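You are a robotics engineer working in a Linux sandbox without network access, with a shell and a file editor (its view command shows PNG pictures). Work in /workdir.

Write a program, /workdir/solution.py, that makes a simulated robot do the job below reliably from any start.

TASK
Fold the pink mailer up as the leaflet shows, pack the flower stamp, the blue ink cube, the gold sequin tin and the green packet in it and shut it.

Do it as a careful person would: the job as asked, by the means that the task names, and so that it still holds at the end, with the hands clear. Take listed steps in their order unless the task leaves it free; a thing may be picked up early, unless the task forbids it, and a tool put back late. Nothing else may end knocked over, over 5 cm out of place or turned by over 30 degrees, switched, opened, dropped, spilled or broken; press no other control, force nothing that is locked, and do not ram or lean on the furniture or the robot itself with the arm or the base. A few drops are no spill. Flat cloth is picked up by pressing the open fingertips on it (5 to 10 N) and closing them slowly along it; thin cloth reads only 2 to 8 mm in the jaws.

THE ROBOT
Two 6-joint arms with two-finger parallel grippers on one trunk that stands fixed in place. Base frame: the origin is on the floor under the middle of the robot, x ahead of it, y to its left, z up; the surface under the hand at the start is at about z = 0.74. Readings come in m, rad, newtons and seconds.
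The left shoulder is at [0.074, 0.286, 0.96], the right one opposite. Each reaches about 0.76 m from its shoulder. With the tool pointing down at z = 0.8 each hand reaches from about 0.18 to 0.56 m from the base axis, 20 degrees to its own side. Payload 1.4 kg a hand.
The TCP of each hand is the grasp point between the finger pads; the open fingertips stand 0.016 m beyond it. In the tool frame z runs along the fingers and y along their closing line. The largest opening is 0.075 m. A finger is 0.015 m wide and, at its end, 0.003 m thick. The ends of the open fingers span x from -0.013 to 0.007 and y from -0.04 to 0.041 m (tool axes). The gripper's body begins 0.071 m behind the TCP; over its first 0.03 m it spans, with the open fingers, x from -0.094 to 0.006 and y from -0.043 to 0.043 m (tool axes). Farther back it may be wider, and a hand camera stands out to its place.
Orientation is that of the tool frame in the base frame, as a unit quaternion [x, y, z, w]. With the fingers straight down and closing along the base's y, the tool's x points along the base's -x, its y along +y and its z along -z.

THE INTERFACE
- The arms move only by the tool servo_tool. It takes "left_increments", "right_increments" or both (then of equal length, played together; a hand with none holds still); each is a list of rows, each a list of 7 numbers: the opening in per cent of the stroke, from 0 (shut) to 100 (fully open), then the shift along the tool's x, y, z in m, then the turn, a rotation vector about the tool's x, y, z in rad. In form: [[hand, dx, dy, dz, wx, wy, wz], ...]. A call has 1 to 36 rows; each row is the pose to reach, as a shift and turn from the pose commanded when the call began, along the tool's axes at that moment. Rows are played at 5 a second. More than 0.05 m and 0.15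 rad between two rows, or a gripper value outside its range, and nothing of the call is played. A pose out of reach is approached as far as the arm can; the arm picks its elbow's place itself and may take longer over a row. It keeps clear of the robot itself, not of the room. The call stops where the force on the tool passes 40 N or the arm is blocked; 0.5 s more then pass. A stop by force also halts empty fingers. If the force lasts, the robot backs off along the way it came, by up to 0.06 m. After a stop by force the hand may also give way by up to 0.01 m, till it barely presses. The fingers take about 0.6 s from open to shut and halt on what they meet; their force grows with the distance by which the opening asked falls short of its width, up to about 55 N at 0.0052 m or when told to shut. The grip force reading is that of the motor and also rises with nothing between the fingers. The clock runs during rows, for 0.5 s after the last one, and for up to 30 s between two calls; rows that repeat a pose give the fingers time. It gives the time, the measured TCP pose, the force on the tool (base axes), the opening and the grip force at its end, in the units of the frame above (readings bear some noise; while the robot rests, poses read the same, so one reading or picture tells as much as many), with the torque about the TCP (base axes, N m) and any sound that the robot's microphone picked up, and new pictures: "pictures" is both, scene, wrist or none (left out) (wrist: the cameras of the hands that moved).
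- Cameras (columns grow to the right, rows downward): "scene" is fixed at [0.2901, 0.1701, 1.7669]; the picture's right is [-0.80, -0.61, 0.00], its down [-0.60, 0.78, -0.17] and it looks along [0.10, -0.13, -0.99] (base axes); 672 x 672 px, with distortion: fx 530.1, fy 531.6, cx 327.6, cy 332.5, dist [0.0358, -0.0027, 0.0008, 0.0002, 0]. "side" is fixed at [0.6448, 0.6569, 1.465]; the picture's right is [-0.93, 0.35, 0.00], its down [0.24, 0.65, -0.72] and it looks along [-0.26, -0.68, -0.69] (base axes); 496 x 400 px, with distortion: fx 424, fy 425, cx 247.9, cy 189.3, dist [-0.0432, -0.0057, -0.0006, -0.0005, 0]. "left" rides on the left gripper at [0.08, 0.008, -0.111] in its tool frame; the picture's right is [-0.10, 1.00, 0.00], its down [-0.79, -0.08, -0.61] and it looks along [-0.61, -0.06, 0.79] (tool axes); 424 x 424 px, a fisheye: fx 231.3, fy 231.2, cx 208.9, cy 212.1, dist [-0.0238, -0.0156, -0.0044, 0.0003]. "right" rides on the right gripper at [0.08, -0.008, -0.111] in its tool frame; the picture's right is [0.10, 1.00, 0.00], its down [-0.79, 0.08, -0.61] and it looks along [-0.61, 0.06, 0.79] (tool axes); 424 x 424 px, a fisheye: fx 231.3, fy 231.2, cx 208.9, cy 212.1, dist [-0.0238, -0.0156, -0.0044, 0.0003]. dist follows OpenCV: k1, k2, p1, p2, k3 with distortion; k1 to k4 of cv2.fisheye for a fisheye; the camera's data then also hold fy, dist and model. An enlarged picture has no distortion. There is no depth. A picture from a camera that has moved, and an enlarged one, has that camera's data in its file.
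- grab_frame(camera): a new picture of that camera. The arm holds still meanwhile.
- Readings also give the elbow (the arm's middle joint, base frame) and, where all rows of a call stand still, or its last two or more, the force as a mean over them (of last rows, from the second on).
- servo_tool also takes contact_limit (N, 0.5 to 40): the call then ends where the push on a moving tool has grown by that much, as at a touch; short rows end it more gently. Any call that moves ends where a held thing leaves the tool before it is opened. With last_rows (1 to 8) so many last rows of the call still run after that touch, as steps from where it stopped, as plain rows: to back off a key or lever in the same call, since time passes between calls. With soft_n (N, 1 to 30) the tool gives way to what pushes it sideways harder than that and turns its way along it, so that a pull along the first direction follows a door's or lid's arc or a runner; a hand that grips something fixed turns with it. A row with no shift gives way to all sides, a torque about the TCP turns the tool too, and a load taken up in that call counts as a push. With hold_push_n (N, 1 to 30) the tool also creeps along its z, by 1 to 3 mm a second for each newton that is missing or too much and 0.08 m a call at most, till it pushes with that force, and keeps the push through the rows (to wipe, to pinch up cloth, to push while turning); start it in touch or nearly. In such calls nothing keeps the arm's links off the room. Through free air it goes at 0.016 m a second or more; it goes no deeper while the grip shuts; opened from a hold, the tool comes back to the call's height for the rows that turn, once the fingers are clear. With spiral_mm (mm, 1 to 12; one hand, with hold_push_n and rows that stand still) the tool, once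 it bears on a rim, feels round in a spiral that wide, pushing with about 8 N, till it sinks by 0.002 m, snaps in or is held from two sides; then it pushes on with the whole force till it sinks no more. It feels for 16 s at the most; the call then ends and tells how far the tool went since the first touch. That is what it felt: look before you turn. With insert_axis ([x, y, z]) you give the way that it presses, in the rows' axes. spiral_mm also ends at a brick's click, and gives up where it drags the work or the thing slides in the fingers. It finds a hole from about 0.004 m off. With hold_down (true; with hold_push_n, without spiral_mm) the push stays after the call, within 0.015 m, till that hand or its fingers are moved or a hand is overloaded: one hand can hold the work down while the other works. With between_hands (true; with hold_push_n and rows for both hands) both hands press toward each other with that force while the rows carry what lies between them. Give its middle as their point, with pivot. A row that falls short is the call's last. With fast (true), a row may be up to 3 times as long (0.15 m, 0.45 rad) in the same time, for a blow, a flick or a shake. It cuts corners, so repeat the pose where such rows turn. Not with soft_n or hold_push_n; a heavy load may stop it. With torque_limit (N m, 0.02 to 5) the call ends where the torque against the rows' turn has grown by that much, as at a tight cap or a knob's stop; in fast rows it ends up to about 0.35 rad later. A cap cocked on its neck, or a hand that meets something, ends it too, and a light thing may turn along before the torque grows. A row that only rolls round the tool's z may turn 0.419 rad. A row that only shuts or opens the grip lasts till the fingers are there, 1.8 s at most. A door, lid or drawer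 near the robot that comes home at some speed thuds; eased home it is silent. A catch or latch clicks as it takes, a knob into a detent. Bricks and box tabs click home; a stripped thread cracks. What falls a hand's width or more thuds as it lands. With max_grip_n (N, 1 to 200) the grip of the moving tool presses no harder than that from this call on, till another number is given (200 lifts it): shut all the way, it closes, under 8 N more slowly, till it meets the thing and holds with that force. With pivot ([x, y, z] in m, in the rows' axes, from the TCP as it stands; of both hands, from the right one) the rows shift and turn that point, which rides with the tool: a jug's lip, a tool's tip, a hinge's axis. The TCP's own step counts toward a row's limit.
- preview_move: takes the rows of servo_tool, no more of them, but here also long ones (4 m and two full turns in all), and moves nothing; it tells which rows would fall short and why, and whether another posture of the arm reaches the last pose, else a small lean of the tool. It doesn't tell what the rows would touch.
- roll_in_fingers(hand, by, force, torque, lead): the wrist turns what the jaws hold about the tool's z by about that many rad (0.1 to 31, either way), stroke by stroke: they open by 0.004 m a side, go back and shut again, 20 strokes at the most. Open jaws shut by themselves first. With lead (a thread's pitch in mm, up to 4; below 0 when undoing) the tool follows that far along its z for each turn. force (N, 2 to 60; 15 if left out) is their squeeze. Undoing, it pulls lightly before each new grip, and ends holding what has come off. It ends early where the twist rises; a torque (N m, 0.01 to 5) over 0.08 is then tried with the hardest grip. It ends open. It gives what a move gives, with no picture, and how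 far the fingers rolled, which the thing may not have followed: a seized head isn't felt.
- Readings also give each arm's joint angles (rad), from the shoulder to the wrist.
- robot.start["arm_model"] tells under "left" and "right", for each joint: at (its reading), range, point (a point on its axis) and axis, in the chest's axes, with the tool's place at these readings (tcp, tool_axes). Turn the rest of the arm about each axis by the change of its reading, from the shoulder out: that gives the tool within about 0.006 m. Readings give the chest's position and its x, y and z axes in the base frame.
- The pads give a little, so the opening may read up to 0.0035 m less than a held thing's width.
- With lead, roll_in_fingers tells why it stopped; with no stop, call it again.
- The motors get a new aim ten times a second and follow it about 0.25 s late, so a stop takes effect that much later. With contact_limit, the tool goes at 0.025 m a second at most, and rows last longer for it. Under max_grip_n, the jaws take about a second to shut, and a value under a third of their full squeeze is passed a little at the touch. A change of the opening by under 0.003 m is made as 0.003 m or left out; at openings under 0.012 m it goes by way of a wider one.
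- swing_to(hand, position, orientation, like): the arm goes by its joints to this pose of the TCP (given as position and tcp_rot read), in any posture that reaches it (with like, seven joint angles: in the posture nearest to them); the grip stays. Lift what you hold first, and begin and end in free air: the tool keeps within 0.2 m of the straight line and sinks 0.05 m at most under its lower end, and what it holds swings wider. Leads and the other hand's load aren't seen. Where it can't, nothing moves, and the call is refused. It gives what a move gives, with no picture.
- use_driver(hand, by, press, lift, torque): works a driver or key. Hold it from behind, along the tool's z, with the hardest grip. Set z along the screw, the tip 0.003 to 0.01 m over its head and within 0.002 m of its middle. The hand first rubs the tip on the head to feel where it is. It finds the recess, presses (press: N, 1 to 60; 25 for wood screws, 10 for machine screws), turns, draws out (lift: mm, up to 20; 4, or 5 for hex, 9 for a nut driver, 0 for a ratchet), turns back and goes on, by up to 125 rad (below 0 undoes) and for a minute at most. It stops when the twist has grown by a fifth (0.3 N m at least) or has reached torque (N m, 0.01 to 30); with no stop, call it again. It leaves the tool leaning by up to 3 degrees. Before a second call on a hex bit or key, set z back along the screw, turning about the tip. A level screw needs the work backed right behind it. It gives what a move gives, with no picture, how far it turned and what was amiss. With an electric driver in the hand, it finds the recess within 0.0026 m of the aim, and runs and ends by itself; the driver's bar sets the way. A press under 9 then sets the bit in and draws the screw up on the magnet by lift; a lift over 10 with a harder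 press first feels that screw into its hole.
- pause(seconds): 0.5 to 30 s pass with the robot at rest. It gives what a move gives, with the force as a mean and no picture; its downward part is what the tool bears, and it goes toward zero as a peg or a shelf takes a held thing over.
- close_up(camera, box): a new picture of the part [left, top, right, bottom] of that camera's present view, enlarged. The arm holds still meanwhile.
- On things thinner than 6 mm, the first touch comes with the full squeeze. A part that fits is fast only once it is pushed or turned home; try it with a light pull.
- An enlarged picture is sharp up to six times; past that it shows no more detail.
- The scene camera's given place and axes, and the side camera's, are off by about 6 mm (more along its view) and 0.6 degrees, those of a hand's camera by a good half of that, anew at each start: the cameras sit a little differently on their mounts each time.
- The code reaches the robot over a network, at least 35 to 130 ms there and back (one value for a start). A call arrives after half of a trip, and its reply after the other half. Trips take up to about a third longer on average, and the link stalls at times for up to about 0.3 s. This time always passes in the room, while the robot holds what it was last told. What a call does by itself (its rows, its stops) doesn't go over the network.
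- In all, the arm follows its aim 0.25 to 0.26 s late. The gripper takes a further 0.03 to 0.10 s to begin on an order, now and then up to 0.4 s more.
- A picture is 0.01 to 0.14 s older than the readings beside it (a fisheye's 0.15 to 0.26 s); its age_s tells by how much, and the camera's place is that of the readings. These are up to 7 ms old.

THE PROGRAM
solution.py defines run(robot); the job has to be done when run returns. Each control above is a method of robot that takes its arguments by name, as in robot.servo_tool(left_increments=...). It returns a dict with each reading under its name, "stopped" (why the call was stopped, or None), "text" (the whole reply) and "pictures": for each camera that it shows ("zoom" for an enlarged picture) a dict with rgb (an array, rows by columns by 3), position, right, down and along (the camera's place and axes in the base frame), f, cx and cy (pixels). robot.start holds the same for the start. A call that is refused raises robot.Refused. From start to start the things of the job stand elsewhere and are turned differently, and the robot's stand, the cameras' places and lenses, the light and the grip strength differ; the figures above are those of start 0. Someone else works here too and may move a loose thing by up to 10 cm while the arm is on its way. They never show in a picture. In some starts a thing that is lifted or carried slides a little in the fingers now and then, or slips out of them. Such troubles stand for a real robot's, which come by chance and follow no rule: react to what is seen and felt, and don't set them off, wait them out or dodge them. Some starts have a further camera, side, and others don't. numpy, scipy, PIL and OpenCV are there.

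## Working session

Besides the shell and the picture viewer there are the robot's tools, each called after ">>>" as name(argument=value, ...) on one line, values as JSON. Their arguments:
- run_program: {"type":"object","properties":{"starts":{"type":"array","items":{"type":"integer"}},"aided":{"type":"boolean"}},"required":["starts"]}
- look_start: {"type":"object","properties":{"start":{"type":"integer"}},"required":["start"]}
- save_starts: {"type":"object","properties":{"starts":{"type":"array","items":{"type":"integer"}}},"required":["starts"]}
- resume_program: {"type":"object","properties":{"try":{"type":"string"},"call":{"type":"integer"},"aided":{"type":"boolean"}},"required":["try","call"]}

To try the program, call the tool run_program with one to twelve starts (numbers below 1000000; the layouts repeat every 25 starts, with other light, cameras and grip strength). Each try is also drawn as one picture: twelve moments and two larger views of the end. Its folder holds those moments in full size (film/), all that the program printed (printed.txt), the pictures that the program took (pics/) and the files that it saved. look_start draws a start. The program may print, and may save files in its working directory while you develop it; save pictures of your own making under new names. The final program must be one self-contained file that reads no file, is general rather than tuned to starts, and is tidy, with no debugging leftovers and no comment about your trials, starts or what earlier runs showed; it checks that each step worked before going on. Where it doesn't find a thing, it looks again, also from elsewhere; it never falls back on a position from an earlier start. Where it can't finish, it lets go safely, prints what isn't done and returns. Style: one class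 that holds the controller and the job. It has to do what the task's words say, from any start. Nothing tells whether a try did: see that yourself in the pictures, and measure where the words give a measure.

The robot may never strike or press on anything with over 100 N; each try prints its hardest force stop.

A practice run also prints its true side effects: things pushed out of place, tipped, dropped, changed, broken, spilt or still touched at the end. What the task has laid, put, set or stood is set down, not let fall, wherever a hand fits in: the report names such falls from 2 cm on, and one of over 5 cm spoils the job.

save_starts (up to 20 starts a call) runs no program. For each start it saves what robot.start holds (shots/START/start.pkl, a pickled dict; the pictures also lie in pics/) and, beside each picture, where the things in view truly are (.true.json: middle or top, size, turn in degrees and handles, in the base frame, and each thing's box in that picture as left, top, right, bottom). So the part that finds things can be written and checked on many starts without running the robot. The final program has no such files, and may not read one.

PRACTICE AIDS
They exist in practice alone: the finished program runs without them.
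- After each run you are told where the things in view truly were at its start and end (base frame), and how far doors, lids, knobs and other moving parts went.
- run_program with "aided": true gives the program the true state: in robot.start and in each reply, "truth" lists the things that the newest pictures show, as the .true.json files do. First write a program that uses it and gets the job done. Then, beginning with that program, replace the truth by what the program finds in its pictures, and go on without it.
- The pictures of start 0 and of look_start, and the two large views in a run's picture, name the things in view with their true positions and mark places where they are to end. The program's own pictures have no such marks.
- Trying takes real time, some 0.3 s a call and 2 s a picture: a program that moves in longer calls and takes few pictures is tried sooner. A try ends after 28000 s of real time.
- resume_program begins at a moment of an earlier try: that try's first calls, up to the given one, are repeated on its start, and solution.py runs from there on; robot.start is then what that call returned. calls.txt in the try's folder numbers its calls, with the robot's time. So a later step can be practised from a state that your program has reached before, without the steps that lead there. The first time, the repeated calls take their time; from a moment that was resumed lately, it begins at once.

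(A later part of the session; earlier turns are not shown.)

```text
truly, at the end (base frame, m): pink mailer middle [0.433, 0.073, 0.741], turned -85.0 degrees; flower stamp middle [0.464, 0.11, 0.751], turned -84.0 degrees; pink mailer inside top [0.437, 0.074, 0.743], turned -85.0 degrees; blue ink cube middle [0.477, 0.042, 0.751], turned -85.0 degrees; gold sequin tin middle [0.402, 0.104, 0.751], turned -76.0 degrees; green packet middle [0.401, 0.034, 0.751], turned -87.0 degrees; pink mailer left wall top middle [0.425, 0.168, 0.804], turned to 92.1 degrees (shut 90.0, open 0.0); pink mailer right wall top middle [0.442, -0.021, 0.805], turned to 90.1 degrees (shut 90.0, open 0.0); pink mailer left outer wall middle [0.424, 0.171, 0.773], turned to 89.6 degrees (shut 90.0, open 0.0); pink mailer left front ear middle [0.391, 0.165, 0.772], turned to 89.5 degrees (shut 90.0, open 0.0); pink mailer left lid wing middle [0.426, 0.16, 0.779], turned to 90.5 degrees (shut 90.0, open 0.0); pink mailer left inner wall middle [0.425, 0.164, 0.773], turned to 87.2 degrees (shut 90.0, open 0.0); swap goods board middle [0.462, -0.179, 0.744], turned -61.0 degrees; pink mailer left back ear middle [0.458, 0.171, 0.771], turned to 89.6 degrees (shut 90.0, open 0.0); pink mailer right outer wall middle [0.443, -0.025, 0.773], turned to 89.6 degrees (shut 90.0, open 0.0); pink mailer right lid wing middle [0.442, -0.014, 0.779], turned to 89.1 degrees (shut 90.0, open 0.0)
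truly, parts that move: pink mailer right front ear turns from 90 (shut) to 0 (open) degrees: -0 at the start, -61.7 to 156.2 on the way, 89.5 at the end; pink mailer right inner wall turns from 90 (shut) to 0 (open) degrees: 0 at the start, 0 to 104.7 on the way, 89.2 at the end; pink mailer right outer wall turns from 90 (shut) to 0 (open) degrees: 0 at the start, -14.7 to 90.4 on the way, 89.6 at the end; pink mailer right wall top turns from 90 (shut) to 0 (open) degrees: 0 at the start, -0.3 to 98.1 on the way, 90.1 at the end; pink mailer front wall turns from 90 (shut) to 0 (open) degrees: 0 at the start, 0 to 155.9 on the way, 89.6 at the end; pink mailer right back ear turns from 90 (shut) to 0 (open) degrees: 0 at the start, -69.6 to 145.4 on the way, 89.5 at the end; pink mailer right lid wing turns from 90 (shut) to 0 (open) degrees: 0 at the start, 0 to 151.5 on the way, 89.1 at the end; pink mailer back wall turns from 90 (shut) to 0 (open) degrees: -0 at the start, -0.1 to 92.2 on the way, 89.3 at the end
== 0 finding the blank @0 t=0.0 real=0
   {'fold': [410.0, 160.0, 7.0], 'flat': [365.0, 160.0, 8.0], 'pack': [405.0, 60.0, 8.0]} [358.6 149.3 -19. ] None
== 1 fetching far goods @22 t=20.4 real=44
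== 2 laying the blank out @29 t=36.1 real=76
== 3 the back wall @40 t=51.9 real=108
== 4 the front wall @101 t=157.7 real=319
== 5 the left ears @121 t=194.5 real=377
== 6 the right ears @142 t=244.8 real=490
== 7 the right wall @163 t=296.0 real=596
== 8 the left wall @207 t=365.6 real=755
== 9 bringing the box near @247 t=429.4 real=882
== 10 packing the flower stamp @262 t=451.7 real=921
== 11 packing the blue ink cube @289 t=489.0 real=975
== 12 packing the gold sequin tin @317 t=526.6 real=1039
== 13 packing the green packet @344 t=563.2 real=1091
== 14 the right wing @371 t=598.9 real=1145
== 15 the left wing @396 t=644.8 real=1237
== 16 shutting the lid @410 t=673.4 real=1294

start 1003: the program ran to its end; ended at 792 s after 510 calls; force stops 0; side effects: none; picture: runs/113_start1003/film.png
truly, at the start (base frame, m): pink mailer middle [0.431, 0.226, 0.741], turned -117.0 degrees; flower stamp middle [0.371, -0.163, 0.757], turned -94.0 degrees; pink mailer inside top [0.434, 0.224, 0.743], turned -117.0 degrees; blue ink cube middle [0.442, -0.176, 0.757], turned -108.0 degrees; gold sequin tin middle [0.515, -0.19, 0.757], turned -100.0 degrees; green packet middle [0.587, -0.203, 0.757], turned -96.0 degrees; pink mailer right front ear middle [0.293, 0.159, 0.741], turned to -0.0 degrees (shut 90.0, open 0.0); pink mailer right outer wall middle [0.371, 0.11, 0.741], turned to 0.0 degrees (shut 90.0, open 0.0); pink mailer right wall top middle [0.355, 0.079, 0.741], turned to 0.0 degrees (shut 90.0, open 0.0); pink mailer right inner wall middle [0.34, 0.049, 0.741], turned to 0.0 degrees (shut 90.0, open 0.0); swap goods board middle [0.479, -0.183, 0.744], turned -100.0 degrees; pink mailer front wall middle [0.348, 0.268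, 0.741], turned to 0.0 degrees (shut 90.0, open 0.0); pink mailer right back ear middle [0.456, 0.075, 0.741], turned to 0.0 degrees (shut 90.0, open 0.0); pink mailer back wall middle [0.514, 0.183, 0.741], turned to -0.0 degrees (shut 90.0, open 0.0); pink mailer right lid wing middle [0.545, 0.043, 0.741], turned to 0.0 degrees (shut 90.0, open 0.0); pink mailer left front ear middle [0.405, 0.377, 0.741], turned to -0.0 degrees (shut 90.0, open 0.0)
truly, at the end (base frame, m): pink mailer middle [0.445, 0.072, 0.741], turned -83.0 degrees; flower stamp middle [0.477, 0.111, 0.751], turned -83.0 degrees; pink mailer inside top [0.449, 0.073, 0.743], turned -83.0 degrees; blue ink cube middle [0.487, 0.042, 0.751], turned -82.0 degrees; gold sequin tin middle [0.415, 0.101, 0.751], turned -104.0 degrees; green packet middle [0.421, 0.03, 0.751], turned -84.0 degrees; pink mailer left wall top middle [0.433, 0.166, 0.804], turned to 91.7 degrees (shut 90.0, open 0.0); pink mailer right wall top middle [0.457, -0.022, 0.805], turned to 86.5 degrees (shut 90.0, open 0.0); pink mailer left outer wall middle [0.433, 0.17, 0.773], turned to 89.6 degrees (shut 90.0, open 0.0); pink mailer left front ear middle [0.399, 0.162, 0.772], turned to 89.5 degrees (shut 90.0, open 0.0); pink mailer left inner wall middle [0.434, 0.163, 0.773], turned to 87.6 degrees (shut 90.0, open 0.0); pink mailer left lid wing middle [0.435, 0.158, 0.779], turned to 91.0 degrees (shut 90.0, open 0.0); swap goods board middle [0.479, -0.183, 0.744], turned -100.0 degrees; pink mailer left back ear middle [0.467, 0.171, 0.771], turned to 89.6 degrees (shut 90.0, open 0.0); pink mailer right front ear middle [0.423, -0.027, 0.772], turned to 89.5 degrees (shut 90.0, open 0.0); pink mailer right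 outer wall middle [0.458, -0.026, 0.773], turned to 89.6 degrees (shut 90.0, open 0.0)
truly, parts that move: pink mailer right front ear turns from 90 (shut) to 0 (open) degrees: -0 at the start, -59.5 to 152.5 on the way, 89.5 at the end; pink mailer right outer wall turns from 90 (shut) to 0 (open) degrees: 0 at the start, -14.5 to 90.4 on the way, 89.6 at the end; pink mailer right wall top turns from 90 (shut) to 0 (open) degrees: 0 at the start, -0.3 to 98.2 on the way, 86.5 at the end; pink mailer right inner wall turns from 90 (shut) to 0 (open) degrees: 0 at the start, 0 to 111.5 on the way, 92.9 at the end; pink mailer front wall turns from 90 (shut) to 0 (open) degrees: 0 at the start, -0.2 to 155.2 on the way, 89.4 at the end; pink mailer right back ear turns from 90 (shut) to 0 (open) degrees: 0 at the start, -69.5 to 148.4 on the way, 89.6 at the end; pink mailer back wall turns from 90 (shut) to 0 (open) degrees: -0 at the start, -0.1 to 92.2 on the way, 89.3 at the end; pink mailer right lid wing turns from 90 (shut) to 0 (open) degrees: 0 at the start, 0 to 153.2 on the way, 89.4 at the end
== 0 finding the blank @0 t=0.0 real=0
   {'fold': [410.0, 170.0, 7.0], 'flat': [365.0, 170.0, 12.0], 'pack': [405.0, 60.0, 8.0]} [416.7 224.3 -27.5] None
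== 1 fetching far goods @22 t=19.3 real=41
== 2 laying the blank out @29 t=34.8 real=77
== 3 the back wall @51 t=60.8 real=135
== 4 the front wall @126 t=178.6 real=369
== 5 the left ears @147 t=215.5 real=425
== 6 the right ears @168 t=264.5 real=533
== 7 the right wall @189 t=314.4 real=641
== 8 the left wall @235 t=384.0 real=789
== 9 bringing the box near @275 t=444.6 real=909
== 10 packing the flower stamp @290 t=465.8 real=944
Trouble with packing the flower stamp: the right hand does not hold the good.
== 11 packing the blue ink cube @345 t=535.9 real=1042
== 12 packing the gold sequin tin @372 t=571.1 real=1096
== 13 packing the green packet @400 t=608.0 real=1145
== 14 the right wing @427 t=642.9 real=1197
== 15 the left wing @451 t=686.2 real=1288
== 16 shutting the lid @465 t=713.7 real=1338

start 1004: the program ran to its end; ended at 456 s after 286 calls; force stops 0; side effects: none; picture: runs/113_start1004/film.png
truly, at the start (base frame, m): pink mailer middle [0.418, 0.217, 0.741], turned -103.0 degrees; flower stamp middle [0.312, -0.145, 0.757], turned -92.0 degrees; pink mailer inside top [0.421, 0.216, 0.743], turned -103.0 degrees; blue ink cube middle [0.385, -0.155, 0.757], turned -106.0 degrees; gold sequin tin middle [0.458, -0.165, 0.757], turned -98.0 degrees; green packet middle [0.53, -0.175, 0.757], turned -94.0 degrees; swap goods board middle [0.421, -0.16, 0.744], turned -98.0 degrees; pink mailer right front ear middle [0.301, 0.117, 0.741], turned to -0.0 degrees (shut 90.0, open 0.0); pink mailer right inner wall middle [0.374, 0.023, 0.741], turned to 0.0 degrees (shut 90.0, open 0.0); pink mailer right wall top middle [0.382, 0.056, 0.741], turned to 0.0 degrees (shut 90.0, open 0.0); pink mailer right outer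 wall middle [0.389, 0.09, 0.741], turned to 0.0 degrees (shut 90.0, open 0.0); pink mailer front wall middle [0.327, 0.237, 0.741], turned to 0.0 degrees (shut 90.0, open 0.0); pink mailer right back ear middle [0.48, 0.078, 0.741], turned to 0.0 degrees (shut 90.0, open 0.0); pink mailer back wall middle [0.509, 0.197, 0.741], turned to -0.0 degrees (shut 90.0, open 0.0); pink mailer left front ear middle [0.355, 0.356, 0.741], turned to -0.0 degrees (shut 90.0, open 0.0); pink mailer right lid wing middle [0.575, 0.069, 0.741], turned to 0.0 degrees (shut 90.0, open 0.0)
truly, at the end (base frame, m): pink mailer middle [0.412, 0.193, 0.741], turned -83.0 degrees; flower stamp middle [0.312, -0.145, 0.757], turned -92.0 degrees; pink mailer inside top [0.416, 0.193, 0.743], turned -83.0 degrees; blue ink cube middle [0.385, -0.155, 0.757], turned -106.0 degrees; gold sequin tin middle [0.458, -0.165, 0.757], turned -98.0 degrees; green packet middle [0.53, -0.175, 0.757], turned -94.0 degrees; pink mailer right wall top middle [0.424, 0.098, 0.805], turned to 79.3 degrees (shut 90.0, open 0.0); pink mailer left lid wing middle [0.471, 0.311, 0.864], turned to 4.9 degrees (shut 90.0, open 0.0); pink mailer right lid wing middle [0.5, 0.092, 0.864], turned to 0.3 degrees (shut 90.0, open 0.0); pink mailer left inner wall middle [0.387, 0.39, 0.743], turned to 0.0 degrees (shut 90.0, open 0.0); pink mailer left wall top middle [0.391, 0.356, 0.742], turned to 0.2 degrees (shut 90.0, open 0.0); pink mailer right outer wall middle [0.424, 0.095, 0.773], turned to 89.7 degrees (shut 90.0, open 0.0); pink mailer right front ear middle [0.39, 0.094, 0.772], turned to 89.6 degrees (shut 90.0, open 0.0); pink mailer right inner wall middle [0.423, 0.102, 0.775], turned to 99.9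 degrees (shut 90.0, open 0.0); pink mailer left outer wall middle [0.395, 0.322, 0.742], turned to 0.6 degrees (shut 90.0, open 0.0); pink mailer left front ear middle [0.366, 0.282, 0.772], turned to 91.9 degrees (shut 90.0, open 0.0)
truly, parts that move: pink mailer right front ear turns from 90 (shut) to 0 (open) degrees: -0 at the start, -61.4 to 153.2 on the way, 89.6 at the end; pink mailer right inner wall turns from 90 (shut) to 0 (open) degrees: 0 at the start, 0 to 108.5 on the way, 99.9 at the end; pink mailer right wall top turns from 90 (shut) to 0 (open) degrees: 0 at the start, -0.2 to 98.2 on the way, 79.3 at the end; pink mailer right outer wall turns from 90 (shut) to 0 (open) degrees: 0 at the start, -18.3 to 90.4 on the way, 89.7 at the end; pink mailer front wall turns from 90 (shut) to 0 (open) degrees: 0 at the start, 0 to 155.8 on the way, 90.4 at the end; pink mailer right back ear turns from 90 (shut) to 0 (open) degrees: 0 at the start, -73.7 to 145.3 on the way, 89.6 at the end; pink mailer back wall turns from 90 (shut) to 0 (open) degrees: -0 at the start, -0.1 to 92.2 on the way, 91.2 at the end; pink mailer left front ear turns from 90 (shut) to 0 (open) degrees: -0 at the start, -61.4 to 157.9 on the way, 91.9 at the end
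== 0 finding the blank @0 t=0.0 real=0
   {'fold': [410.0, 190.0, 7.0], 'flat': [335.0, 190.0, 4.0], 'pack': [405.0, 60.0, 8.0]} [409.  220.2 -12.4] None
== 1 fetching far goods @22 t=19.1 real=39
== 2 laying the blank out @29 t=35.4 real=77
== 3 the back wall @40 t=52.3 real=110
== 4 the front wall @104 t=155.4 real=337
== 5 the left ears @124 t=190.8 real=392
== 6 the right ears @146 t=241.7 real=511
== 7 the right wall @167 t=291.0 real=622
Trouble with the right wall: the right wall's tabs did not click.
Trouble with the right wall: the left hand does not hold the card.
Trouble with the right wall: the left hand does not hold the card.
Trouble with the right wall: the left hand does not hold the card.
GAVE UP

start 1005: the program ran to its end; ended at 861 s after 534 calls; force stops 0; side effects: none; picture: runs/113_start1005/film.png
truly, at the start (base frame, m): pink mailer middle [0.323, 0.194, 0.741], turned -99.0 degrees; flower stamp middle [0.503, -0.335, 0.757], turned 8.0 degrees; pink mailer inside top [0.327, 0.194, 0.743], turned -99.0 degrees; blue ink cube middle [0.502, -0.262, 0.757], turned -6.0 degrees; gold sequin tin middle [0.5, -0.188, 0.757], turned 2.0 degrees; green packet middle [0.498, -0.115, 0.757], turned 6.0 degrees; pink mailer right outer wall middle [0.302, 0.066, 0.741], turned to 0.0 degrees (shut 90.0, open 0.0); pink mailer right front ear middle [0.213, 0.088, 0.741], turned to -0.0 degrees (shut 90.0, open 0.0); pink mailer right wall top middle [0.296, 0.032, 0.741], turned to 0.0 degrees (shut 90.0, open 0.0); pink mailer right inner wall middle [0.291, -0.002, 0.741], turned to 0.0 degrees (shut 90.0, open 0.0); pink mailer right back ear middle [0.394, 0.059, 0.741], turned to 0.0 degrees (shut 90.0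, open 0.0); pink mailer front wall middle [0.231, 0.209, 0.741], turned to 0.0 degrees (shut 90.0, open 0.0); pink mailer back wall middle [0.415, 0.179, 0.741], turned to -0.0 degrees (shut 90.0, open 0.0); swap goods board middle [0.501, -0.225, 0.744], turned 2.0 degrees; pink mailer right lid wing middle [0.488, 0.055, 0.741], turned to 0.0 degrees (shut 90.0, open 0.0); pink mailer left front ear middle [0.252, 0.33, 0.741], turned to -0.0 degrees (shut 90.0, open 0.0)
truly, at the end (base frame, m): pink mailer middle [0.414, 0.064, 0.741], turned -83.0 degrees; flower stamp middle [0.438, 0.101, 0.751], turned 8.0 degrees; pink mailer inside top [0.418, 0.064, 0.743], turned -83.0 degrees; blue ink cube middle [0.454, 0.035, 0.751], turned 6.0 degrees; gold sequin tin middle [0.383, 0.094, 0.751], turned -7.0 degrees; green packet middle [0.377, 0.025, 0.751], turned -83.0 degrees; pink mailer left wall top middle [0.402, 0.158, 0.804], turned to 91.6 degrees (shut 90.0, open 0.0); pink mailer right wall top middle [0.426, -0.031, 0.805], turned to 89.9 degrees (shut 90.0, open 0.0); pink mailer left outer wall middle [0.401, 0.162, 0.773], turned to 89.6 degrees (shut 90.0, open 0.0); pink mailer left lid wing middle [0.402, 0.149, 0.787], turned to 91.4 degrees (shut 90.0, open 0.0); pink mailer left front ear middle [0.368, 0.154, 0.772], turned to 89.5 degrees (shut 90.0, open 0.0); pink mailer left inner wall middle [0.402, 0.154, 0.773], turned to 87.7 degrees (shut 90.0, open 0.0); pink mailer left back ear middle [0.436, 0.162, 0.772], turned to 89.5 degrees (shut 90.0, open 0.0); pink mailer right lid wing middle [0.424, -0.023, 0.787], turned to 88.9 degrees (shut 90.0, open 0.0); pink mailer right outer wall middle [0.426, -0.034, 0.773], turned to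 89.6 degrees (shut 90.0, open 0.0); pink mailer right front ear middle [0.392, -0.035, 0.772], turned to 89.5 degrees (shut 90.0, open 0.0)
truly, parts that move: pink mailer right outer wall turns from 90 (shut) to 0 (open) degrees: 0 at the start, -18 to 90.4 on the way, 89.6 at the end; pink mailer right front ear turns from 90 (shut) to 0 (open) degrees: -0 at the start, -59.9 to 157 on the way, 89.5 at the end; pink mailer right wall top turns from 90 (shut) to 0 (open) degrees: 0 at the start, -0.3 to 98.8 on the way, 89.9 at the end; pink mailer right inner wall turns from 90 (shut) to 0 (open) degrees: 0 at the start, 0 to 109.6 on the way, 89.4 at the end; pink mailer right back ear turns from 90 (shut) to 0 (open) degrees: 0 at the start, -70.4 to 143.7 on the way, 89.5 at the end; pink mailer front wall turns from 90 (shut) to 0 (open) degrees: 0 at the start, 0 to 155.3 on the way, 89.7 at the end; pink mailer back wall turns from 90 (shut) to 0 (open) degrees: -0 at the start, -0.1 to 92.2 on the way, 89.5 at the end; pink mailer right lid wing turns from 90 (shut) to 0 (open) degrees: 0 at the start, 0 to 152.3 on the way, 88.9 at the end
== 0 finding the blank @0 t=0.0 real=0
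   {'fold': [400.0, 190.0, 7.0], 'flat': [325.0, 140.0, 4.0], 'pack': [405.0, 60.0, 8.0]} [326.5 194.5  -9.3] None
== 1 fetching far goods @22 t=19.5 real=38
== 2 laying the blank out @29 t=35.0 real=73
== 3 the back wall @40 t=49.1 real=101
== 4 the front wall @102 t=151.8 real=324
== 5 the left ears @122 t=187.7 real=381
== 6 the right ears @143 t=237.9 real=498
== 7 the right wall @164 t=288.0 real=612
== 8 the left wall @210 t=357.7 real=779
== 9 bringing the box near @249 t=417.9 real=913
== 10 packing the flower stamp @264 t=439.5 real=948
Trouble with packing the flower stamp: the right hand does not hold the good.
== 11 packing the blue ink cube @329 t=533.0 real=1088
== 12 packing the gold sequin tin @361 t=578.5 real=1162
== 13 packing the green packet @389 t=615.7 real=1218
== 14 the right wing @417 t=650.4 real=1276
== 15 the left wing @441 t=697.1 real=1367
== 16 shutting the lid @455 t=725.1 real=1419
Trouble with shutting the lid: the lid does not stay shut.

start 1006: the program ran to its end; ended at 835 s after 526 calls; force stops 0; side effects: none; picture: runs/113_start1006/film.png
truly, at the start (base frame, m): pink mailer middle [0.415, 0.061, 0.741], turned -68.0 degrees; flower stamp middle [0.378, -0.246, 0.757], turned -126.0 degrees; pink mailer inside top [0.418, 0.062, 0.743], turned -68.0 degrees; blue ink cube middle [0.433, -0.294, 0.757], turned -140.0 degrees; gold sequin tin middle [0.488, -0.343, 0.757], turned -132.0 degrees; green packet middle [0.543, -0.392, 0.757], turned -128.0 degrees; pink mailer front wall middle [0.329, 0.026, 0.741], turned to 0.0 degrees (shut 90.0, open 0.0); pink mailer left front ear middle [0.284, 0.14, 0.741], turned to -0.0 degrees (shut 90.0, open 0.0); pink mailer right front ear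 middle [0.375, -0.087, 0.741], turned to -0.0 degrees (shut 90.0, open 0.0); swap goods board middle [0.461, -0.319, 0.744], turned -132.0 degrees; pink mailer left outer wall middle [0.366, 0.181, 0.741], turned to 0.0 degrees (shut 90.0, open 0.0); pink mailer left wall top middle [0.353, 0.214, 0.741], turned to 0.0 degrees (shut 90.0, open 0.0); pink mailer right outer wall middle [0.463, -0.06, 0.741], turned to 0.0 degrees (shut 90.0, open 0.0); pink mailer left inner wall middle [0.34, 0.245, 0.741], turned to 0.0 degrees (shut 90.0, open 0.0); pink mailer right wall top middle [0.476, -0.092, 0.741], turned to 0.0 degrees (shut 90.0, open 0.0); pink mailer back wall middle [0.501, 0.096, 0.741], turned to -0.0 degrees (shut 90.0, open 0.0)
truly, at the end (base frame, m): pink mailer middle [0.425, 0.081, 0.741], turned -87.0 degrees; flower stamp middle [0.458, 0.118, 0.751], turned -87.0 degrees; pink mailer inside top [0.429, 0.081, 0.743], turned -87.0 degrees; blue ink cube middle [0.464, 0.046, 0.751], turned -178.0 degrees; gold sequin tin middle [0.396, 0.113, 0.751], turned -103.0 degrees; pink mailer left wall top middle [0.421, 0.176, 0.804], turned to 92.0 degrees (shut 90.0, open 0.0); pink mailer right wall top middle [0.429, -0.014, 0.805], turned to 86.6 degrees (shut 90.0, open 0.0); pink mailer left front ear middle [0.387, 0.174, 0.772], turned to 89.5 degrees (shut 90.0, open 0.0); pink mailer left outer wall middle [0.421, 0.179, 0.773], turned to 89.6 degrees (shut 90.0, open 0.0); pink mailer left lid wing middle [0.422, 0.168, 0.779], turned to 89.8 degrees (shut 90.0, open 0.0); pink mailer left inner wall middle [0.421, 0.172, 0.773], turned to 87.3 degrees (shut 90.0, open 0.0); pink mailer left back ear middle [0.454, 0.177, 0.771],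 turned to 89.6 degrees (shut 90.0, open 0.0); pink mailer right outer wall middle [0.429, -0.018, 0.773], turned to 89.6 degrees (shut 90.0, open 0.0); pink mailer right lid wing middle [0.43, -0.006, 0.779], turned to 89.2 degrees (shut 90.0, open 0.0); pink mailer right inner wall middle [0.429, -0.01, 0.774], turned to 92.7 degrees (shut 90.0, open 0.0); pink mailer right front ear middle [0.395, -0.016, 0.772], turned to 89.5 degrees (shut 90.0, open 0.0)
truly, parts that move: pink mailer front wall turns from 90 (shut) to 0 (open) degrees: 0 at the start, -0.2 to 156.8 on the way, 89.7 at the end; pink mailer left front ear turns from 90 (shut) to 0 (open) degrees: -0 at the start, -64.6 to 154.7 on the way, 89.5 at the end; pink mailer right front ear turns from 90 (shut) to 0 (open) degrees: -0 at the start, -64.6 to 153.7 on the way, 89.5 at the end; pink mailer left outer wall turns from 90 (shut) to 0 (open) degrees: 0 at the start, 0 to 90.4 on the way, 89.6 at the end; pink mailer left wall top turns from 90 (shut) to 0 (open) degrees: 0 at the start, 0 to 98.2 on the way, 92 at the end; pink mailer right outer wall turns from 90 (shut) to 0 (open) degrees: 0 at the start, -12.6 to 90.4 on the way, 89.6 at the end; pink mailer left inner wall turns from 90 (shut) to 0 (open) degrees: 0 at the start, 0 to 108.2 on the way, 87.3 at the end; pink mailer right wall top turns from 90 (shut) to 0 (open) degrees: 0 at the start, -0.3 to 98.1 on the way, 86.6 at the end
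== 0 finding the blank @0 t=0.0 real=0
   {'fold': [410.0, 120.0, 7.0], 'flat': [375.0, 120.0, 4.0], 'pack': [405.0, 60.0, 8.0]} [410.8  55.1  21.7] None
== 1 fetching far goods @22 t=19.8 real=41
== 2 laying the blank out @29 t=34.8 real=71
== 3 the back wall @40 t=48.7 real=96
== 4 the front wall @102 t=151.6 real=300
== 5 the left ears @122 t=187.4 real=354
== 6 the right ears @143 t=236.7 real=457
== 7 the right wall @164 t=286.8 real=565
== 8 the left wall @209 t=355.2 real=735
== 9 bringing the box near @248 t=414.6 real=855
== 10 packing the flower stamp @263 t=434.2 real=887
Trouble with packing the flower stamp: the right hand does not hold the good.
== 11 packing the blue ink cube @332 t=533.7 real=1032
== 12 packing the gold sequin tin @364 t=578.0 real=1095
== 13 packing the green packet @391 t=614.8 real=1143
Trouble with packing the green packet: the right hand does not hold the good.
== 14 the right wing @446 t=686.3 real=1235
== 15 the left wing @470 t=730.3 real=1322
== 16 shutting the lid @484 t=758.6 real=1372

start 1008: the program ran to its end; ended at 745 s after 457 calls; force stops 0; side effects: none; picture: runs/113_start1008/film.png
truly, at the start (base frame, m): pink mailer middle [0.396, 0.203, 0.741], turned -73.0 degrees; flower stamp middle [0.613, -0.247, 0.757], turned 75.0 degrees; pink mailer inside top [0.4, 0.204, 0.743], turned -73.0 degrees; blue ink cube middle [0.545, -0.22, 0.757], turned 61.0 degrees; gold sequin tin middle [0.476, -0.193, 0.757], turned 69.0 degrees; green packet middle [0.408, -0.166, 0.757], turned 73.0 degrees; pink mailer front wall middle [0.308, 0.175, 0.741], turned to 0.0 degrees (shut 90.0, open 0.0); pink mailer right front ear middle [0.345, 0.059, 0.741], turned to -0.0 degrees (shut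 90.0, open 0.0); pink mailer right outer wall middle [0.435, 0.079, 0.741], turned to 0.0 degrees (shut 90.0, open 0.0); pink mailer right wall top middle [0.446, 0.045, 0.741], turned to 0.0 degrees (shut 90.0, open 0.0); pink mailer left front ear middle [0.272, 0.292, 0.741], turned to -0.0 degrees (shut 90.0, open 0.0); pink mailer right inner wall middle [0.456, 0.013, 0.741], turned to 0.0 degrees (shut 90.0, open 0.0); pink mailer back wall middle [0.485, 0.23, 0.741], turned to -0.0 degrees (shut 90.0, open 0.0); pink mailer left outer wall middle [0.358, 0.327, 0.741], turned to 0.0 degrees (shut 90.0, open 0.0); pink mailer right back ear middle [0.521, 0.113, 0.741], turned to 0.0 degrees (shut 90.0, open 0.0); swap goods board middle [0.51, -0.206, 0.744], turned 69.0 degrees
truly, at the end (base frame, m): pink mailer middle [0.426, 0.073, 0.741], turned -81.0 degrees; flower stamp middle [0.462, 0.114, 0.751], turned 98.0 degrees; pink mailer inside top [0.43, 0.074, 0.743], turned -81.0 degrees; blue ink cube middle [0.469, 0.046, 0.751], turned 102.0 degrees; gold sequin tin middle [0.401, 0.104, 0.751], turned 82.0 degrees; green packet middle [0.405, 0.035, 0.751], turned 98.0 degrees; pink mailer right wall top middle [0.44, -0.021, 0.804], turned to 91.1 degrees (shut 90.0, open 0.0); pink mailer left wall top middle [0.412, 0.167, 0.804], turned to 92.2 degrees (shut 90.0, open 0.0); pink mailer right outer wall middle [0.441, -0.025, 0.773], turned to 89.6 degrees (shut 90.0, open 0.0); pink mailer right front ear middle [0.407, -0.026, 0.772], turned to 89.5 degrees (shut 90.0, open 0.0); pink mailer left outer wall middle [0.412, 0.17, 0.773], turned to 89.6 degrees (shut 90.0, open 0.0); pink mailer right lid wing middle [0.44, -0.013, 0.779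], turned to 89.5 degrees (shut 90.0, open 0.0); pink mailer right inner wall middle [0.44, -0.017, 0.773], turned to 88.3 degrees (shut 90.0, open 0.0); pink mailer left lid wing middle [0.414, 0.159, 0.779], turned to 89.8 degrees (shut 90.0, open 0.0); pink mailer left inner wall middle [0.413, 0.163, 0.773], turned to 87.1 degrees (shut 90.0, open 0.0); pink mailer left front ear middle [0.378, 0.162, 0.772], turned to 89.5 degrees (shut 90.0, open 0.0)
truly, parts that move: pink mailer front wall turns from 90 (shut) to 0 (open) degrees: 0 at the start, 0 to 157.5 on the way, 89.7 at the end; pink mailer right front ear turns from 90 (shut) to 0 (open) degrees: -0 at the start, -67 to 153.3 on the way, 89.5 at the end; pink mailer right outer wall turns from 90 (shut) to 0 (open) degrees: 0 at the start, -15.9 to 90.4 on the way, 89.6 at the end; pink mailer right wall top turns from 90 (shut) to 0 (open) degrees: 0 at the start, -0.3 to 99 on the way, 91.1 at the end; pink mailer left front ear turns from 90 (shut) to 0 (open) degrees: -0 at the start, -67 to 156.7 on the way, 89.5 at the end; pink mailer right inner wall turns from 90 (shut) to 0 (open) degrees: 0 at the start, 0 to 106.5 on the way, 88.3 at the end; pink mailer back wall turns from 90 (shut) to 0 (open) degrees: -0 at the start, -0.1 to 92.2 on the way, 89.3 at the end; pink mailer left outer wall turns from 90 (shut) to 0 (open) degrees: 0 at the start, 0 to 90.4 on the way, 89.6 at the end
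== 0 finding the blank @0 t=0.0 real=0
   {'fold': [410.0, 170.0, 10.0], 'flat': [365.0, 170.0, 8.0], 'pack': [405.0, 60.0, 8.0]} [391.7 200.4  17.1] None
== 1 fetching far goods @22 t=19.8 real=42
== 2 laying the blank out @29 t=35.3 real=74
== 3 the back wall @40 t=50.0 real=102
== 4 the front wall @103 t=154.7 real=325
== 5 the left ears @123 t=190.9 real=376
== 6 the right ears @144 t=241.0 real=486
== 7 the right wall @165 t=291.4 real=592
== 8 the left wall @210 t=359.7 real=751
== 9 bringing the box near @250 t=421.3 real=885
== 10 packing the flower stamp @265 t=442.6 real=918
== 11 packing the blue ink cube @292 t=481.3 real=979
== 12 packing the gold sequin tin @319 t=518.3 real=1037
== 13 packing the green packet @351 t=563.7 real=1113
== 14 the right wing @378 t=598.8 real=1164
== 15 the left wing @403 t=644.1 real=1260
== 16 shutting the lid @417 t=672.0 real=1317

start 1009: the program ran to its end; ended at 897 s after 572 calls; force stops 0; side effects: none; picture: runs/113_start1009/film.png
truly, at the start (base frame, m): pink mailer middle [0.374, 0.173, 0.741], turned -92.0 degrees; flower stamp middle [0.409, -0.306, 0.757], turned -50.0 degrees; pink mailer inside top [0.378, 0.173, 0.743], turned -92.0 degrees; blue ink cube middle [0.469, -0.265, 0.757], turned -64.0 degrees; gold sequin tin middle [0.53, -0.224, 0.757], turned -56.0 degrees; green packet middle [0.591, -0.183, 0.757], turned -52.0 degrees; pink mailer right front ear middle [0.279, 0.054, 0.741], turned to -0.0 degrees (shut 90.0, open 0.0); pink mailer right outer wall middle [0.37, 0.043, 0.741], turned to 0.0 degrees (shut 90.0, open 0.0); pink mailer front wall middle [0.282, 0.176, 0.741], turned to 0.0 degrees (shut 90.0, open 0.0); pink mailer right wall top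 middle [0.369, 0.008, 0.741], turned to 0.0 degrees (shut 90.0, open 0.0); pink mailer right inner wall middle [0.368, -0.026, 0.741], turned to 0.0 degrees (shut 90.0, open 0.0); pink mailer right back ear middle [0.462, 0.048, 0.741], turned to 0.0 degrees (shut 90.0, open 0.0); pink mailer back wall middle [0.468, 0.17, 0.741], turned to -0.0 degrees (shut 90.0, open 0.0); swap goods board middle [0.5, -0.244, 0.744], turned -56.0 degrees; pink mailer left front ear middle [0.287, 0.298, 0.741], turned to -0.0 degrees (shut 90.0, open 0.0); pink mailer left outer wall middle [0.379, 0.303, 0.741], turned to 0.0 degrees (shut 90.0, open 0.0)
truly, at the end (base frame, m): pink mailer middle [0.427, 0.08, 0.741], turned -87.0 degrees; flower stamp middle [0.465, 0.116, 0.751], turned -87.0 degrees; pink mailer inside top [0.431, 0.08, 0.743], turned -87.0 degrees; blue ink cube middle [0.47, 0.05, 0.751], turned -87.0 degrees; gold sequin tin middle [0.398, 0.114, 0.751], turned -62.0 degrees; pink mailer left wall top middle [0.421, 0.175, 0.804], turned to 92.0 degrees (shut 90.0, open 0.0); pink mailer left outer wall middle [0.421, 0.179, 0.773], turned to 89.6 degrees (shut 90.0, open 0.0); pink mailer right wall top middle [0.433, -0.015, 0.805], turned to 81.9 degrees (shut 90.0, open 0.0); pink mailer left front ear middle [0.387, 0.173, 0.772], turned to 89.5 degrees (shut 90.0, open 0.0); pink mailer left inner wall middle [0.421, 0.171, 0.773], turned to 87.4 degrees (shut 90.0, open 0.0); pink mailer left lid wing middle [0.423, 0.165, 0.779], turned to 94.7 degrees (shut 90.0, open 0.0); pink mailer left back ear middle [0.455, 0.177, 0.771], turned to 89.6 degrees (shut 90.0, open 0.0); pink mailer right outer wall middle [0.433, -0.018, 0.773], turned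 to 89.6 degrees (shut 90.0, open 0.0); pink mailer right lid wing middle [0.433, -0.007, 0.779], turned to 89.1 degrees (shut 90.0, open 0.0); pink mailer right inner wall middle [0.433, -0.011, 0.774], turned to 97.4 degrees (shut 90.0, open 0.0); pink mailer right back ear middle [0.466, -0.013, 0.771], turned to 89.6 degrees (shut 90.0, open 0.0)
truly, parts that move: pink mailer right front ear turns from 90 (shut) to 0 (open) degrees: -0 at the start, -61.9 to 153.4 on the way, 89.5 at the end; pink mailer right outer wall turns from 90 (shut) to 0 (open) degrees: 0 at the start, -12.8 to 90.4 on the way, 89.6 at the end; pink mailer front wall turns from 90 (shut) to 0 (open) degrees: 0 at the start, 0 to 155.9 on the way, 89.5 at the end; pink mailer right wall top turns from 90 (shut) to 0 (open) degrees: 0 at the start, -0.3 to 98.9 on the way, 81.9 at the end; pink mailer right inner wall turns from 90 (shut) to 0 (open) degrees: 0 at the start, 0 to 108.8 on the way, 97.4 at the end; pink mailer right back ear turns from 90 (shut) to 0 (open) degrees: 0 at the start, -70.3 to 145.6 on the way, 89.6 at the end; pink mailer back wall turns from 90 (shut) to 0 (open) degrees: -0 at the start, -0.1 to 92.2 on the way, 91.2 at the end; pink mailer left front ear turns from 90 (shut) to 0 (open) degrees: -0 at the start, -61.9 to 159.2 on the way, 89.5 at the end
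== 0 finding the blank @0 t=0.0 real=0
   {'fold': [410.0, 120.0, 7.0], 'flat': [365.0, 120.0, 8.0], 'pack': [405.0, 60.0, 8.0]} [368.1 171.8  -1.5] None
== 1 fetching far goods @22 t=19.6 real=41
== 2 laying the blank out @24 t=23.4 real=52
== 3 the back wall @35 t=39.1 real=83
== 4 the front wall @98 t=142.8 real=306
== 5 the left ears @118 t=178.3 real=357
== 6 the right ears @139 t=227.4 real=467
== 7 the right wall @160 t=277.0 real=568
== 8 the left wall @249 t=402.1 real=873
== 9 bringing the box near @289 t=463.8 real=996
== 10 packing the flower stamp @304 t=483.6 real=1039
== 11 packing the blue ink cube @336 t=530.4 real=1111
== 12 packing the gold sequin tin @363 t=565.1 real=1167
== 13 packing the green packet @390 t=601.3 real=1216
== 14 the right wing @417 t=635.1 real=1269
== 15 the left wing @441 t=678.6 real=1360
Trouble with the left wing: the left wing is not in.
Trouble with the left wing: the left wing is not in.
Trouble with the left wing: the left wing is not in.
== 16 shutting the lid @530 t=822.6 real=1603

start 1010: the program ran to its end; ended at 830 s after 512 calls; force stops 0; side effects: none; picture: runs/113_start1010/film.png
truly, at the start (base frame, m): pink mailer middle [0.414, 0.229, 0.741], turned -67.0 degrees; flower stamp middle [0.561, -0.329, 0.757], turned 5.0 degrees; pink mailer inside top [0.418, 0.231, 0.743], turned -67.0 degrees; blue ink cube middle [0.563, -0.256, 0.757], turned -9.0 degrees; gold sequin tin middle [0.564, -0.182, 0.757], turned -1.0 degrees; green packet middle [0.566, -0.109, 0.757], turned 3.0 degrees; pink mailer right front ear middle [0.377, 0.081, 0.741], turned to -0.0 degrees (shut 90.0, open 0.0); pink mailer front wall middle [0.329, 0.193, 0.741], turned to 0.0 degrees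 (shut 90.0, open 0.0); pink mailer right outer wall middle [0.465, 0.109, 0.741], turned to 0.0 degrees (shut 90.0, open 0.0); pink mailer right wall top middle [0.478, 0.077, 0.741], turned to 0.0 degrees (shut 90.0, open 0.0); pink mailer left front ear middle [0.282, 0.306, 0.741], turned to -0.0 degrees (shut 90.0, open 0.0); pink mailer right inner wall middle [0.492, 0.046, 0.741], turned to 0.0 degrees (shut 90.0, open 0.0); pink mailer left outer wall middle [0.364, 0.349, 0.741], turned to 0.0 degrees (shut 90.0, open 0.0); pink mailer right back ear middle [0.546, 0.152, 0.741], turned to 0.0 degrees (shut 90.0, open 0.0); swap goods board middle [0.563, -0.219, 0.744], turned -1.0 degrees; pink mailer back wall middle [0.5, 0.265, 0.741], turned to -0.0 degrees (shut 90.0, open 0.0)
truly, at the end (base frame, m): pink mailer middle [0.415, 0.073, 0.741], turned -83.0 degrees; flower stamp middle [0.44, 0.112, 0.751], turned 7.0 degrees; pink mailer inside top [0.419, 0.073, 0.743], turned -83.0 degrees; gold sequin tin middle [0.382, 0.102, 0.751], turned 6.0 degrees; green packet middle [0.397, 0.037, 0.751], turned 6.0 degrees; pink mailer left wall top middle [0.404, 0.167, 0.804], turned to 92.3 degrees (shut 90.0, open 0.0); pink mailer left outer wall middle [0.403, 0.17, 0.773], turned to 89.6 degrees (shut 90.0, open 0.0); pink mailer right wall top middle [0.426, -0.022, 0.805], turned to 84.5 degrees (shut 90.0, open 0.0); pink mailer left front ear middle [0.37, 0.163, 0.772], turned to 89.5 degrees (shut 90.0, open 0.0); pink mailer left inner wall middle [0.404, 0.163, 0.773], turned to 87.1 degrees (shut 90.0, open 0.0); pink mailer left lid wing middle [0.405, 0.158, 0.779], turned to 92.1 degrees (shut 90.0, open 0.0); pink mailer left back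 ear middle [0.437, 0.171, 0.771], turned to 89.6 degrees (shut 90.0, open 0.0); pink mailer right outer wall middle [0.426, -0.025, 0.773], turned to 89.6 degrees (shut 90.0, open 0.0); pink mailer right front ear middle [0.392, -0.026, 0.772], turned to 89.5 degrees (shut 90.0, open 0.0); pink mailer right lid wing middle [0.426, -0.014, 0.779], turned to 89.1 degrees (shut 90.0, open 0.0); pink mailer right inner wall middle [0.425, -0.018, 0.774], turned to 94.8 degrees (shut 90.0, open 0.0)
truly, parts that move: pink mailer right front ear turns from 90 (shut) to 0 (open) degrees: -0 at the start, -59.3 to 153.6 on the way, 89.5 at the end; pink mailer front wall turns from 90 (shut) to 0 (open) degrees: 0 at the start, 0 to 155.1 on the way, 89.5 at the end; pink mailer right outer wall turns from 90 (shut) to 0 (open) degrees: 0 at the start, -13.1 to 90.4 on the way, 89.6 at the end; pink mailer right wall top turns from 90 (shut) to 0 (open) degrees: 0 at the start, -0.2 to 98.9 on the way, 84.5 at the end; pink mailer left front ear turns from 90 (shut) to 0 (open) degrees: -0 at the start, -59.3 to 155.7 on the way, 89.5 at the end; pink mailer right inner wall turns from 90 (shut) to 0 (open) degrees: 0 at the start, 0 to 111.7 on the way, 94.8 at the end; pink mailer left outer wall turns from 90 (shut) to 0 (open) degrees: 0 at the start, 0 to 90.4 on the way, 89.6 at the end; pink mailer right back ear turns from 90 (shut) to 0 (open) degrees: 0 at the start, -71.5 to 148.6 on the way, 89.6 at the end
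== 0 finding the blank @0 t=0.0 real=0
   {'fold': [410.0, 120.0, 7.0], 'flat': [365.0, 120.0, 8.0], 'pack': [405.0, 60.0, 8.0]} [414.  227.2  22.8] None
== 1 fetching far goods @22 t=20.1 real=45
== 2 laying the blank out @29 t=38.4 real=87
== 3 the back wall @51 t=67.6 real=144
== 4 the front wall @113 t=172.2 real=340
== 5 the left ears @133 t=208.5 real=399
== 6 the right ears @154 t=258.2 real=507
== 7 the right wall @175 t=308.7 real=608
== 8 the left wall @262 t=435.9 real=902
== 9 bringing the box near @303 t=499.2 real=1039
== 10 packing the flower stamp @318 t=519.2 real=1075
== 11 packing the blue ink cube @350 t=568.2 real=1145
== 12 packing the gold sequin tin @377 t=604.9 real=1199
== 13 packing the green packet @404 t=641.9 real=1249
== 14 the right wing @432 t=681.4 real=1303
== 15 the left wing @456 t=725.5 real=1384
== 16 shutting the lid @470 t=754.0 real=1431

start 1018: the program ran to its end; ended at 686 s after 462 calls; force stops 0; side effects: none; picture: runs/113_start1018/film.png
truly, at the start (base frame, m): pink mailer middle [0.406, 0.087, 0.741], turned -104.0 degrees; flower stamp middle [0.485, -0.135, 0.757], turned -140.0 degrees; pink mailer inside top [0.41, 0.086, 0.743], turned -104.0 degrees; blue ink cube middle [0.526, -0.195, 0.757], turned -154.0 degrees; gold sequin tin middle [0.568, -0.256, 0.757], turned -146.0 degrees; green packet middle [0.609, -0.316, 0.757], turned -142.0 degrees; pink mailer front wall middle [0.316, 0.108, 0.741], turned to 0.0 degrees (shut 90.0, open 0.0); pink mailer right front ear middle [0.288, -0.011, 0.741], turned to -0.0 degrees (shut 90.0, open 0.0); pink mailer right outer wall middle [0.376, -0.04, 0.741], turned to 0.0 degrees (shut 90.0, open 0.0); pink mailer right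 inner wall middle [0.359, -0.107, 0.741], turned to 0.0 degrees (shut 90.0, open 0.0); pink mailer right wall top middle [0.367, -0.074, 0.741], turned to 0.0 degrees (shut 90.0, open 0.0); pink mailer left front ear middle [0.346, 0.227, 0.741], turned to -0.0 degrees (shut 90.0, open 0.0); pink mailer right back ear middle [0.466, -0.054, 0.741], turned to 0.0 degrees (shut 90.0, open 0.0); pink mailer back wall middle [0.497, 0.065, 0.741], turned to -0.0 degrees (shut 90.0, open 0.0); pink mailer left outer wall middle [0.437, 0.213, 0.741], turned to 0.0 degrees (shut 90.0, open 0.0); pink mailer left wall top middle [0.445, 0.247, 0.741], turned to 0.0 degrees (shut 90.0, open 0.0)
truly, at the end (base frame, m): pink mailer middle [0.405, 0.06, 0.741], turned -82.0 degrees; flower stamp middle [0.429, 0.097, 0.751], turned -172.0 degrees; pink mailer inside top [0.409, 0.061, 0.743], turned -82.0 degrees; blue ink cube middle [0.448, 0.031, 0.751], turned -173.0 degrees; gold sequin tin middle [0.38, 0.09, 0.751], turned -119.0 degrees; green packet middle [0.617, -0.316, 0.757], turned -143.0 degrees; pink mailer left lid wing middle [0.467, 0.18, 0.863], turned to -0.1 degrees (shut 90.0, open 0.0); pink mailer right wall top middle [0.418, -0.034, 0.805], turned to 83.3 degrees (shut 90.0, open 0.0); pink mailer right lid wing middle [0.497, -0.039, 0.863], turned to 0.3 degrees (shut 90.0, open 0.0); pink mailer left wall top middle [0.392, 0.155, 0.804], turned to 93.2 degrees (shut 90.0, open 0.0); pink mailer right outer wall middle [0.418, -0.037, 0.773], turned to 89.6 degrees (shut 90.0, open 0.0); pink mailer left outer wall middle [0.392, 0.158, 0.773], turned to 89.6 degrees (shut 90.0, open 0.0); pink mailer right front ear middle [0.384, -0.039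, 0.771], turned to 89.6 degrees (shut 90.0, open 0.0); pink mailer right inner wall middle [0.417, -0.03, 0.774], turned to 96.0 degrees (shut 90.0, open 0.0); pink mailer left inner wall middle [0.393, 0.151, 0.773], turned to 86.1 degrees (shut 90.0, open 0.0); pink mailer left back ear middle [0.426, 0.159, 0.772], turned to 89.5 degrees (shut 90.0, open 0.0)
truly, parts that move: pink mailer front wall turns from 90 (shut) to 0 (open) degrees: 0 at the start, -0.2 to 157 on the way, 90.4 at the end; pink mailer right front ear turns from 90 (shut) to 0 (open) degrees: -0 at the start, -65.4 to 154 on the way, 89.6 at the end; pink mailer right outer wall turns from 90 (shut) to 0 (open) degrees: 0 at the start, -5.1 to 90.4 on the way, 89.6 at the end; pink mailer right inner wall turns from 90 (shut) to 0 (open) degrees: 0 at the start, 0 to 111.1 on the way, 96 at the end; pink mailer right wall top turns from 90 (shut) to 0 (open) degrees: 0 at the start, -0.3 to 90 on the way, 83.3 at the end; pink mailer left front ear turns from 90 (shut) to 0 (open) degrees: -0 at the start, -65.4 to 159 on the way, 89.5 at the end; pink mailer right back ear turns from 90 (shut) to 0 (open) degrees: 0 at the start, -20.3 to 150.6 on the way, 89.5 at the end; pink mailer back wall turns from 90 (shut) to 0 (open) degrees: -0 at the start, -0.1 to 92.2 on the way, 89.3 at the end
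== 0 finding the blank @0 t=0.0 real=0
   {'fold': [400.0, 170.0, 7.0], 'flat': [375.0, 180.0, 4.0], 'pack': [405.0, 60.0, 8.0]} [407.6  89.  -13.3] None
== 1 fetching far goods @22 t=18.9 real=41
== 2 laying the blank out @29 t=33.6 real=68
== 3 the back wall @40 t=47.5 real=97
== 4 the front wall @100 t=146.7 real=306
== 5 the left ears @120 t=181.9 real=357
== 6 the right ears @141 t=230.9 real=470
== 7 the right wall @162 t=280.1 real=573
== 8 the left wall @225 t=372.5 real=819
== 9 bringing the box near @263 t=430.9 real=939
== 10 packing the flower stamp @278 t=451.5 real=978
== 11 packing the blue ink cube @305 t=488.5 real=1037
== 12 packing the gold sequin tin @332 t=522.1 real=1092
== 13 packing the green packet @359 t=557.9 real=1144
Trouble with packing the green packet: the right hand does not hold the good.
Trouble with packing the green packet: stopped in row 8 (right hand): the arm was blocked; the commanded pose is now the measured one.
Trouble with packing the green packet: stopped in row 8 (right hand): the arm was blocked; the commanded pose is now the measured one.
Trouble with packing the green packet: the right hand does not hold the good.
GAVE UP

start 1024: the program ran to its end; ended at 717 s after 458 calls; force stops 0; side effects: none; picture: runs/113_start1024/film.png
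truly, at the start (base frame, m): pink mailer middle [0.32, 0.188, 0.741], turned -62.0 degrees; flower stamp middle [0.379, -0.304, 0.757], turned -47.0 degrees; pink mailer inside top [0.324, 0.189, 0.743], turned -62.0 degrees; blue ink cube middle [0.437, -0.261, 0.757], turned -61.0 degrees; gold sequin tin middle [0.497, -0.217, 0.757], turned -53.0 degrees; green packet middle [0.555, -0.173, 0.757], turned -49.0 degrees; pink mailer right outer wall middle [0.381, 0.073, 0.741], turned to 0.0 degrees (shut 90.0, open 0.0); pink mailer right front ear middle [0.296, 0.036, 0.741], turned to -0.0 degrees (shut 90.0, open 0.0); pink mailer front wall middle [0.238, 0.144, 0.741], turned to 0.0 degrees (shut 90.0, open 0.0); pink mailer right wall top middle [0.397, 0.042, 0.741], turned to 0.0 degrees (shut 90.0, open 0.0); pink mailer right inner wall middle [0.413, 0.011, 0.741], turned to 0.0 degrees (shut 90.0, open 0.0); pink mailer right back ear middle [0.459, 0.122, 0.741], turned to 0.0 degrees (shut 90.0, open 0.0); pink mailer back wall middle [0.403, 0.231, 0.741], turned to -0.0 degrees (shut 90.0, open 0.0); pink mailer left front ear middle [0.182, 0.253, 0.741], turned to -0.0 degrees (shut 90.0, open 0.0); pink mailer left outer wall middle [0.26, 0.303, 0.741], turned to 0.0 degrees (shut 90.0, open 0.0); swap goods board middle [0.467, -0.239, 0.744], turned -53.0 degrees
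truly, at the end (base frame, m): pink mailer middle [0.42, 0.07, 0.741], turned -83.0 degrees; flower stamp middle [0.456, 0.108, 0.751], turned -83.0 degrees; pink mailer inside top [0.424, 0.071, 0.743], turned -83.0 degrees; blue ink cube middle [0.465, 0.042, 0.751], turned -83.0 degrees; gold sequin tin middle [0.39, 0.1, 0.751], turned -57.0 degrees; green packet middle [0.393, 0.033, 0.751], turned -83.0 degrees; pink mailer right wall top middle [0.431, -0.024, 0.804], turned to 91.1 degrees (shut 90.0, open 0.0); pink mailer left wall top middle [0.409, 0.165, 0.804], turned to 92.3 degrees (shut 90.0, open 0.0); pink mailer right outer wall middle [0.432, -0.028, 0.773], turned to 89.6 degrees (shut 90.0, open 0.0); pink mailer right front ear middle [0.397, -0.028, 0.772], turned to 89.5 degrees (shut 90.0, open 0.0); pink mailer right lid wing middle [0.431, -0.017, 0.779], turned to 89.3 degrees (shut 90.0, open 0.0); pink mailer right inner wall middle [0.431, -0.021, 0.773], turned to 88.3 degrees (shut 90.0, open 0.0); pink mailer left outer wall middle [0.409, 0.168, 0.773], turned to 89.6 degrees (shut 90.0, open 0.0); pink mailer right back ear middle [0.465, -0.02, 0.771], turned to 89.5 degrees (shut 90.0, open 0.0); pink mailer left lid wing middle [0.411, 0.157, 0.779], turned to 89.9 degrees (shut 90.0, open 0.0); pink mailer left inner wall middle [0.41, 0.161, 0.773], turned to 87.1 degrees (shut 90.0, open 0.0)
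truly, parts that move: pink mailer right outer wall turns from 90 (shut) to 0 (open) degrees: 0 at the start, -12.4 to 90.4 on the way, 89.6 at the end; pink mailer right front ear turns from 90 (shut) to 0 (open) degrees: -0 at the start, -66.6 to 156.6 on the way, 89.5 at the end; pink mailer front wall turns from 90 (shut) to 0 (open) degrees: 0 at the start, 0 to 157.4 on the way, 89.4 at the end; pink mailer right wall top turns from 90 (shut) to 0 (open) degrees: 0 at the start, -0.2 to 98.2 on the way, 91.1 at the end; pink mailer right inner wall turns from 90 (shut) to 0 (open) degrees: 0 at the start, 0 to 111 on the way, 88.3 at the end; pink mailer right back ear turns from 90 (shut) to 0 (open) degrees: 0 at the start, -69.4 to 145.5 on the way, 89.5 at the end; pink mailer back wall turns from 90 (shut) to 0 (open) degrees: -0 at the start, -0.1 to 92.2 on the way, 89.3 at the end; pink mailer left front ear turns from 90 (shut) to 0 (open) degrees: -0 at the start, -66.6 to 157.5 on the way, 89.5 at the end
== 0 finding the blank @0 t=0.0 real=0
   {'fold': [410.0, 120.0, 7.0], 'flat': [365.0, 120.0, 8.0], 'pack': [405.0, 60.0, 8.0]} [318.1 187.7  27.9] None
== 1 fetching far goods @22 t=18.5 real=40
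== 2 laying the blank out @24 t=22.2 real=51
== 3 the back wall @35 t=39.5 real=82
== 4 the front wall @97 t=139.0 real=280
== 5 the left ears @118 t=174.9 real=337
== 6 the right ears @139 t=223.0 real=444
== 7 the right wall @160 t=272.4 real=552
== 8 the left wall @205 t=339.2 real=704
== 9 bringing the box near @245 t=399.5 real=824
== 10 packing the flower stamp @260 t=418.4 real=852
== 11 packing the blue ink cube @293 t=464.9 real=925
== 12 packing the gold sequin tin @320 t=497.8 real=974
== 13 packing the green packet @352 t=542.1 real=1049
== 14 the right wing @380 t=576.5 real=1100
== 15 the left wing @404 t=619.0 real=1193
== 16 shutting the lid @418 t=646.3 real=1250
```

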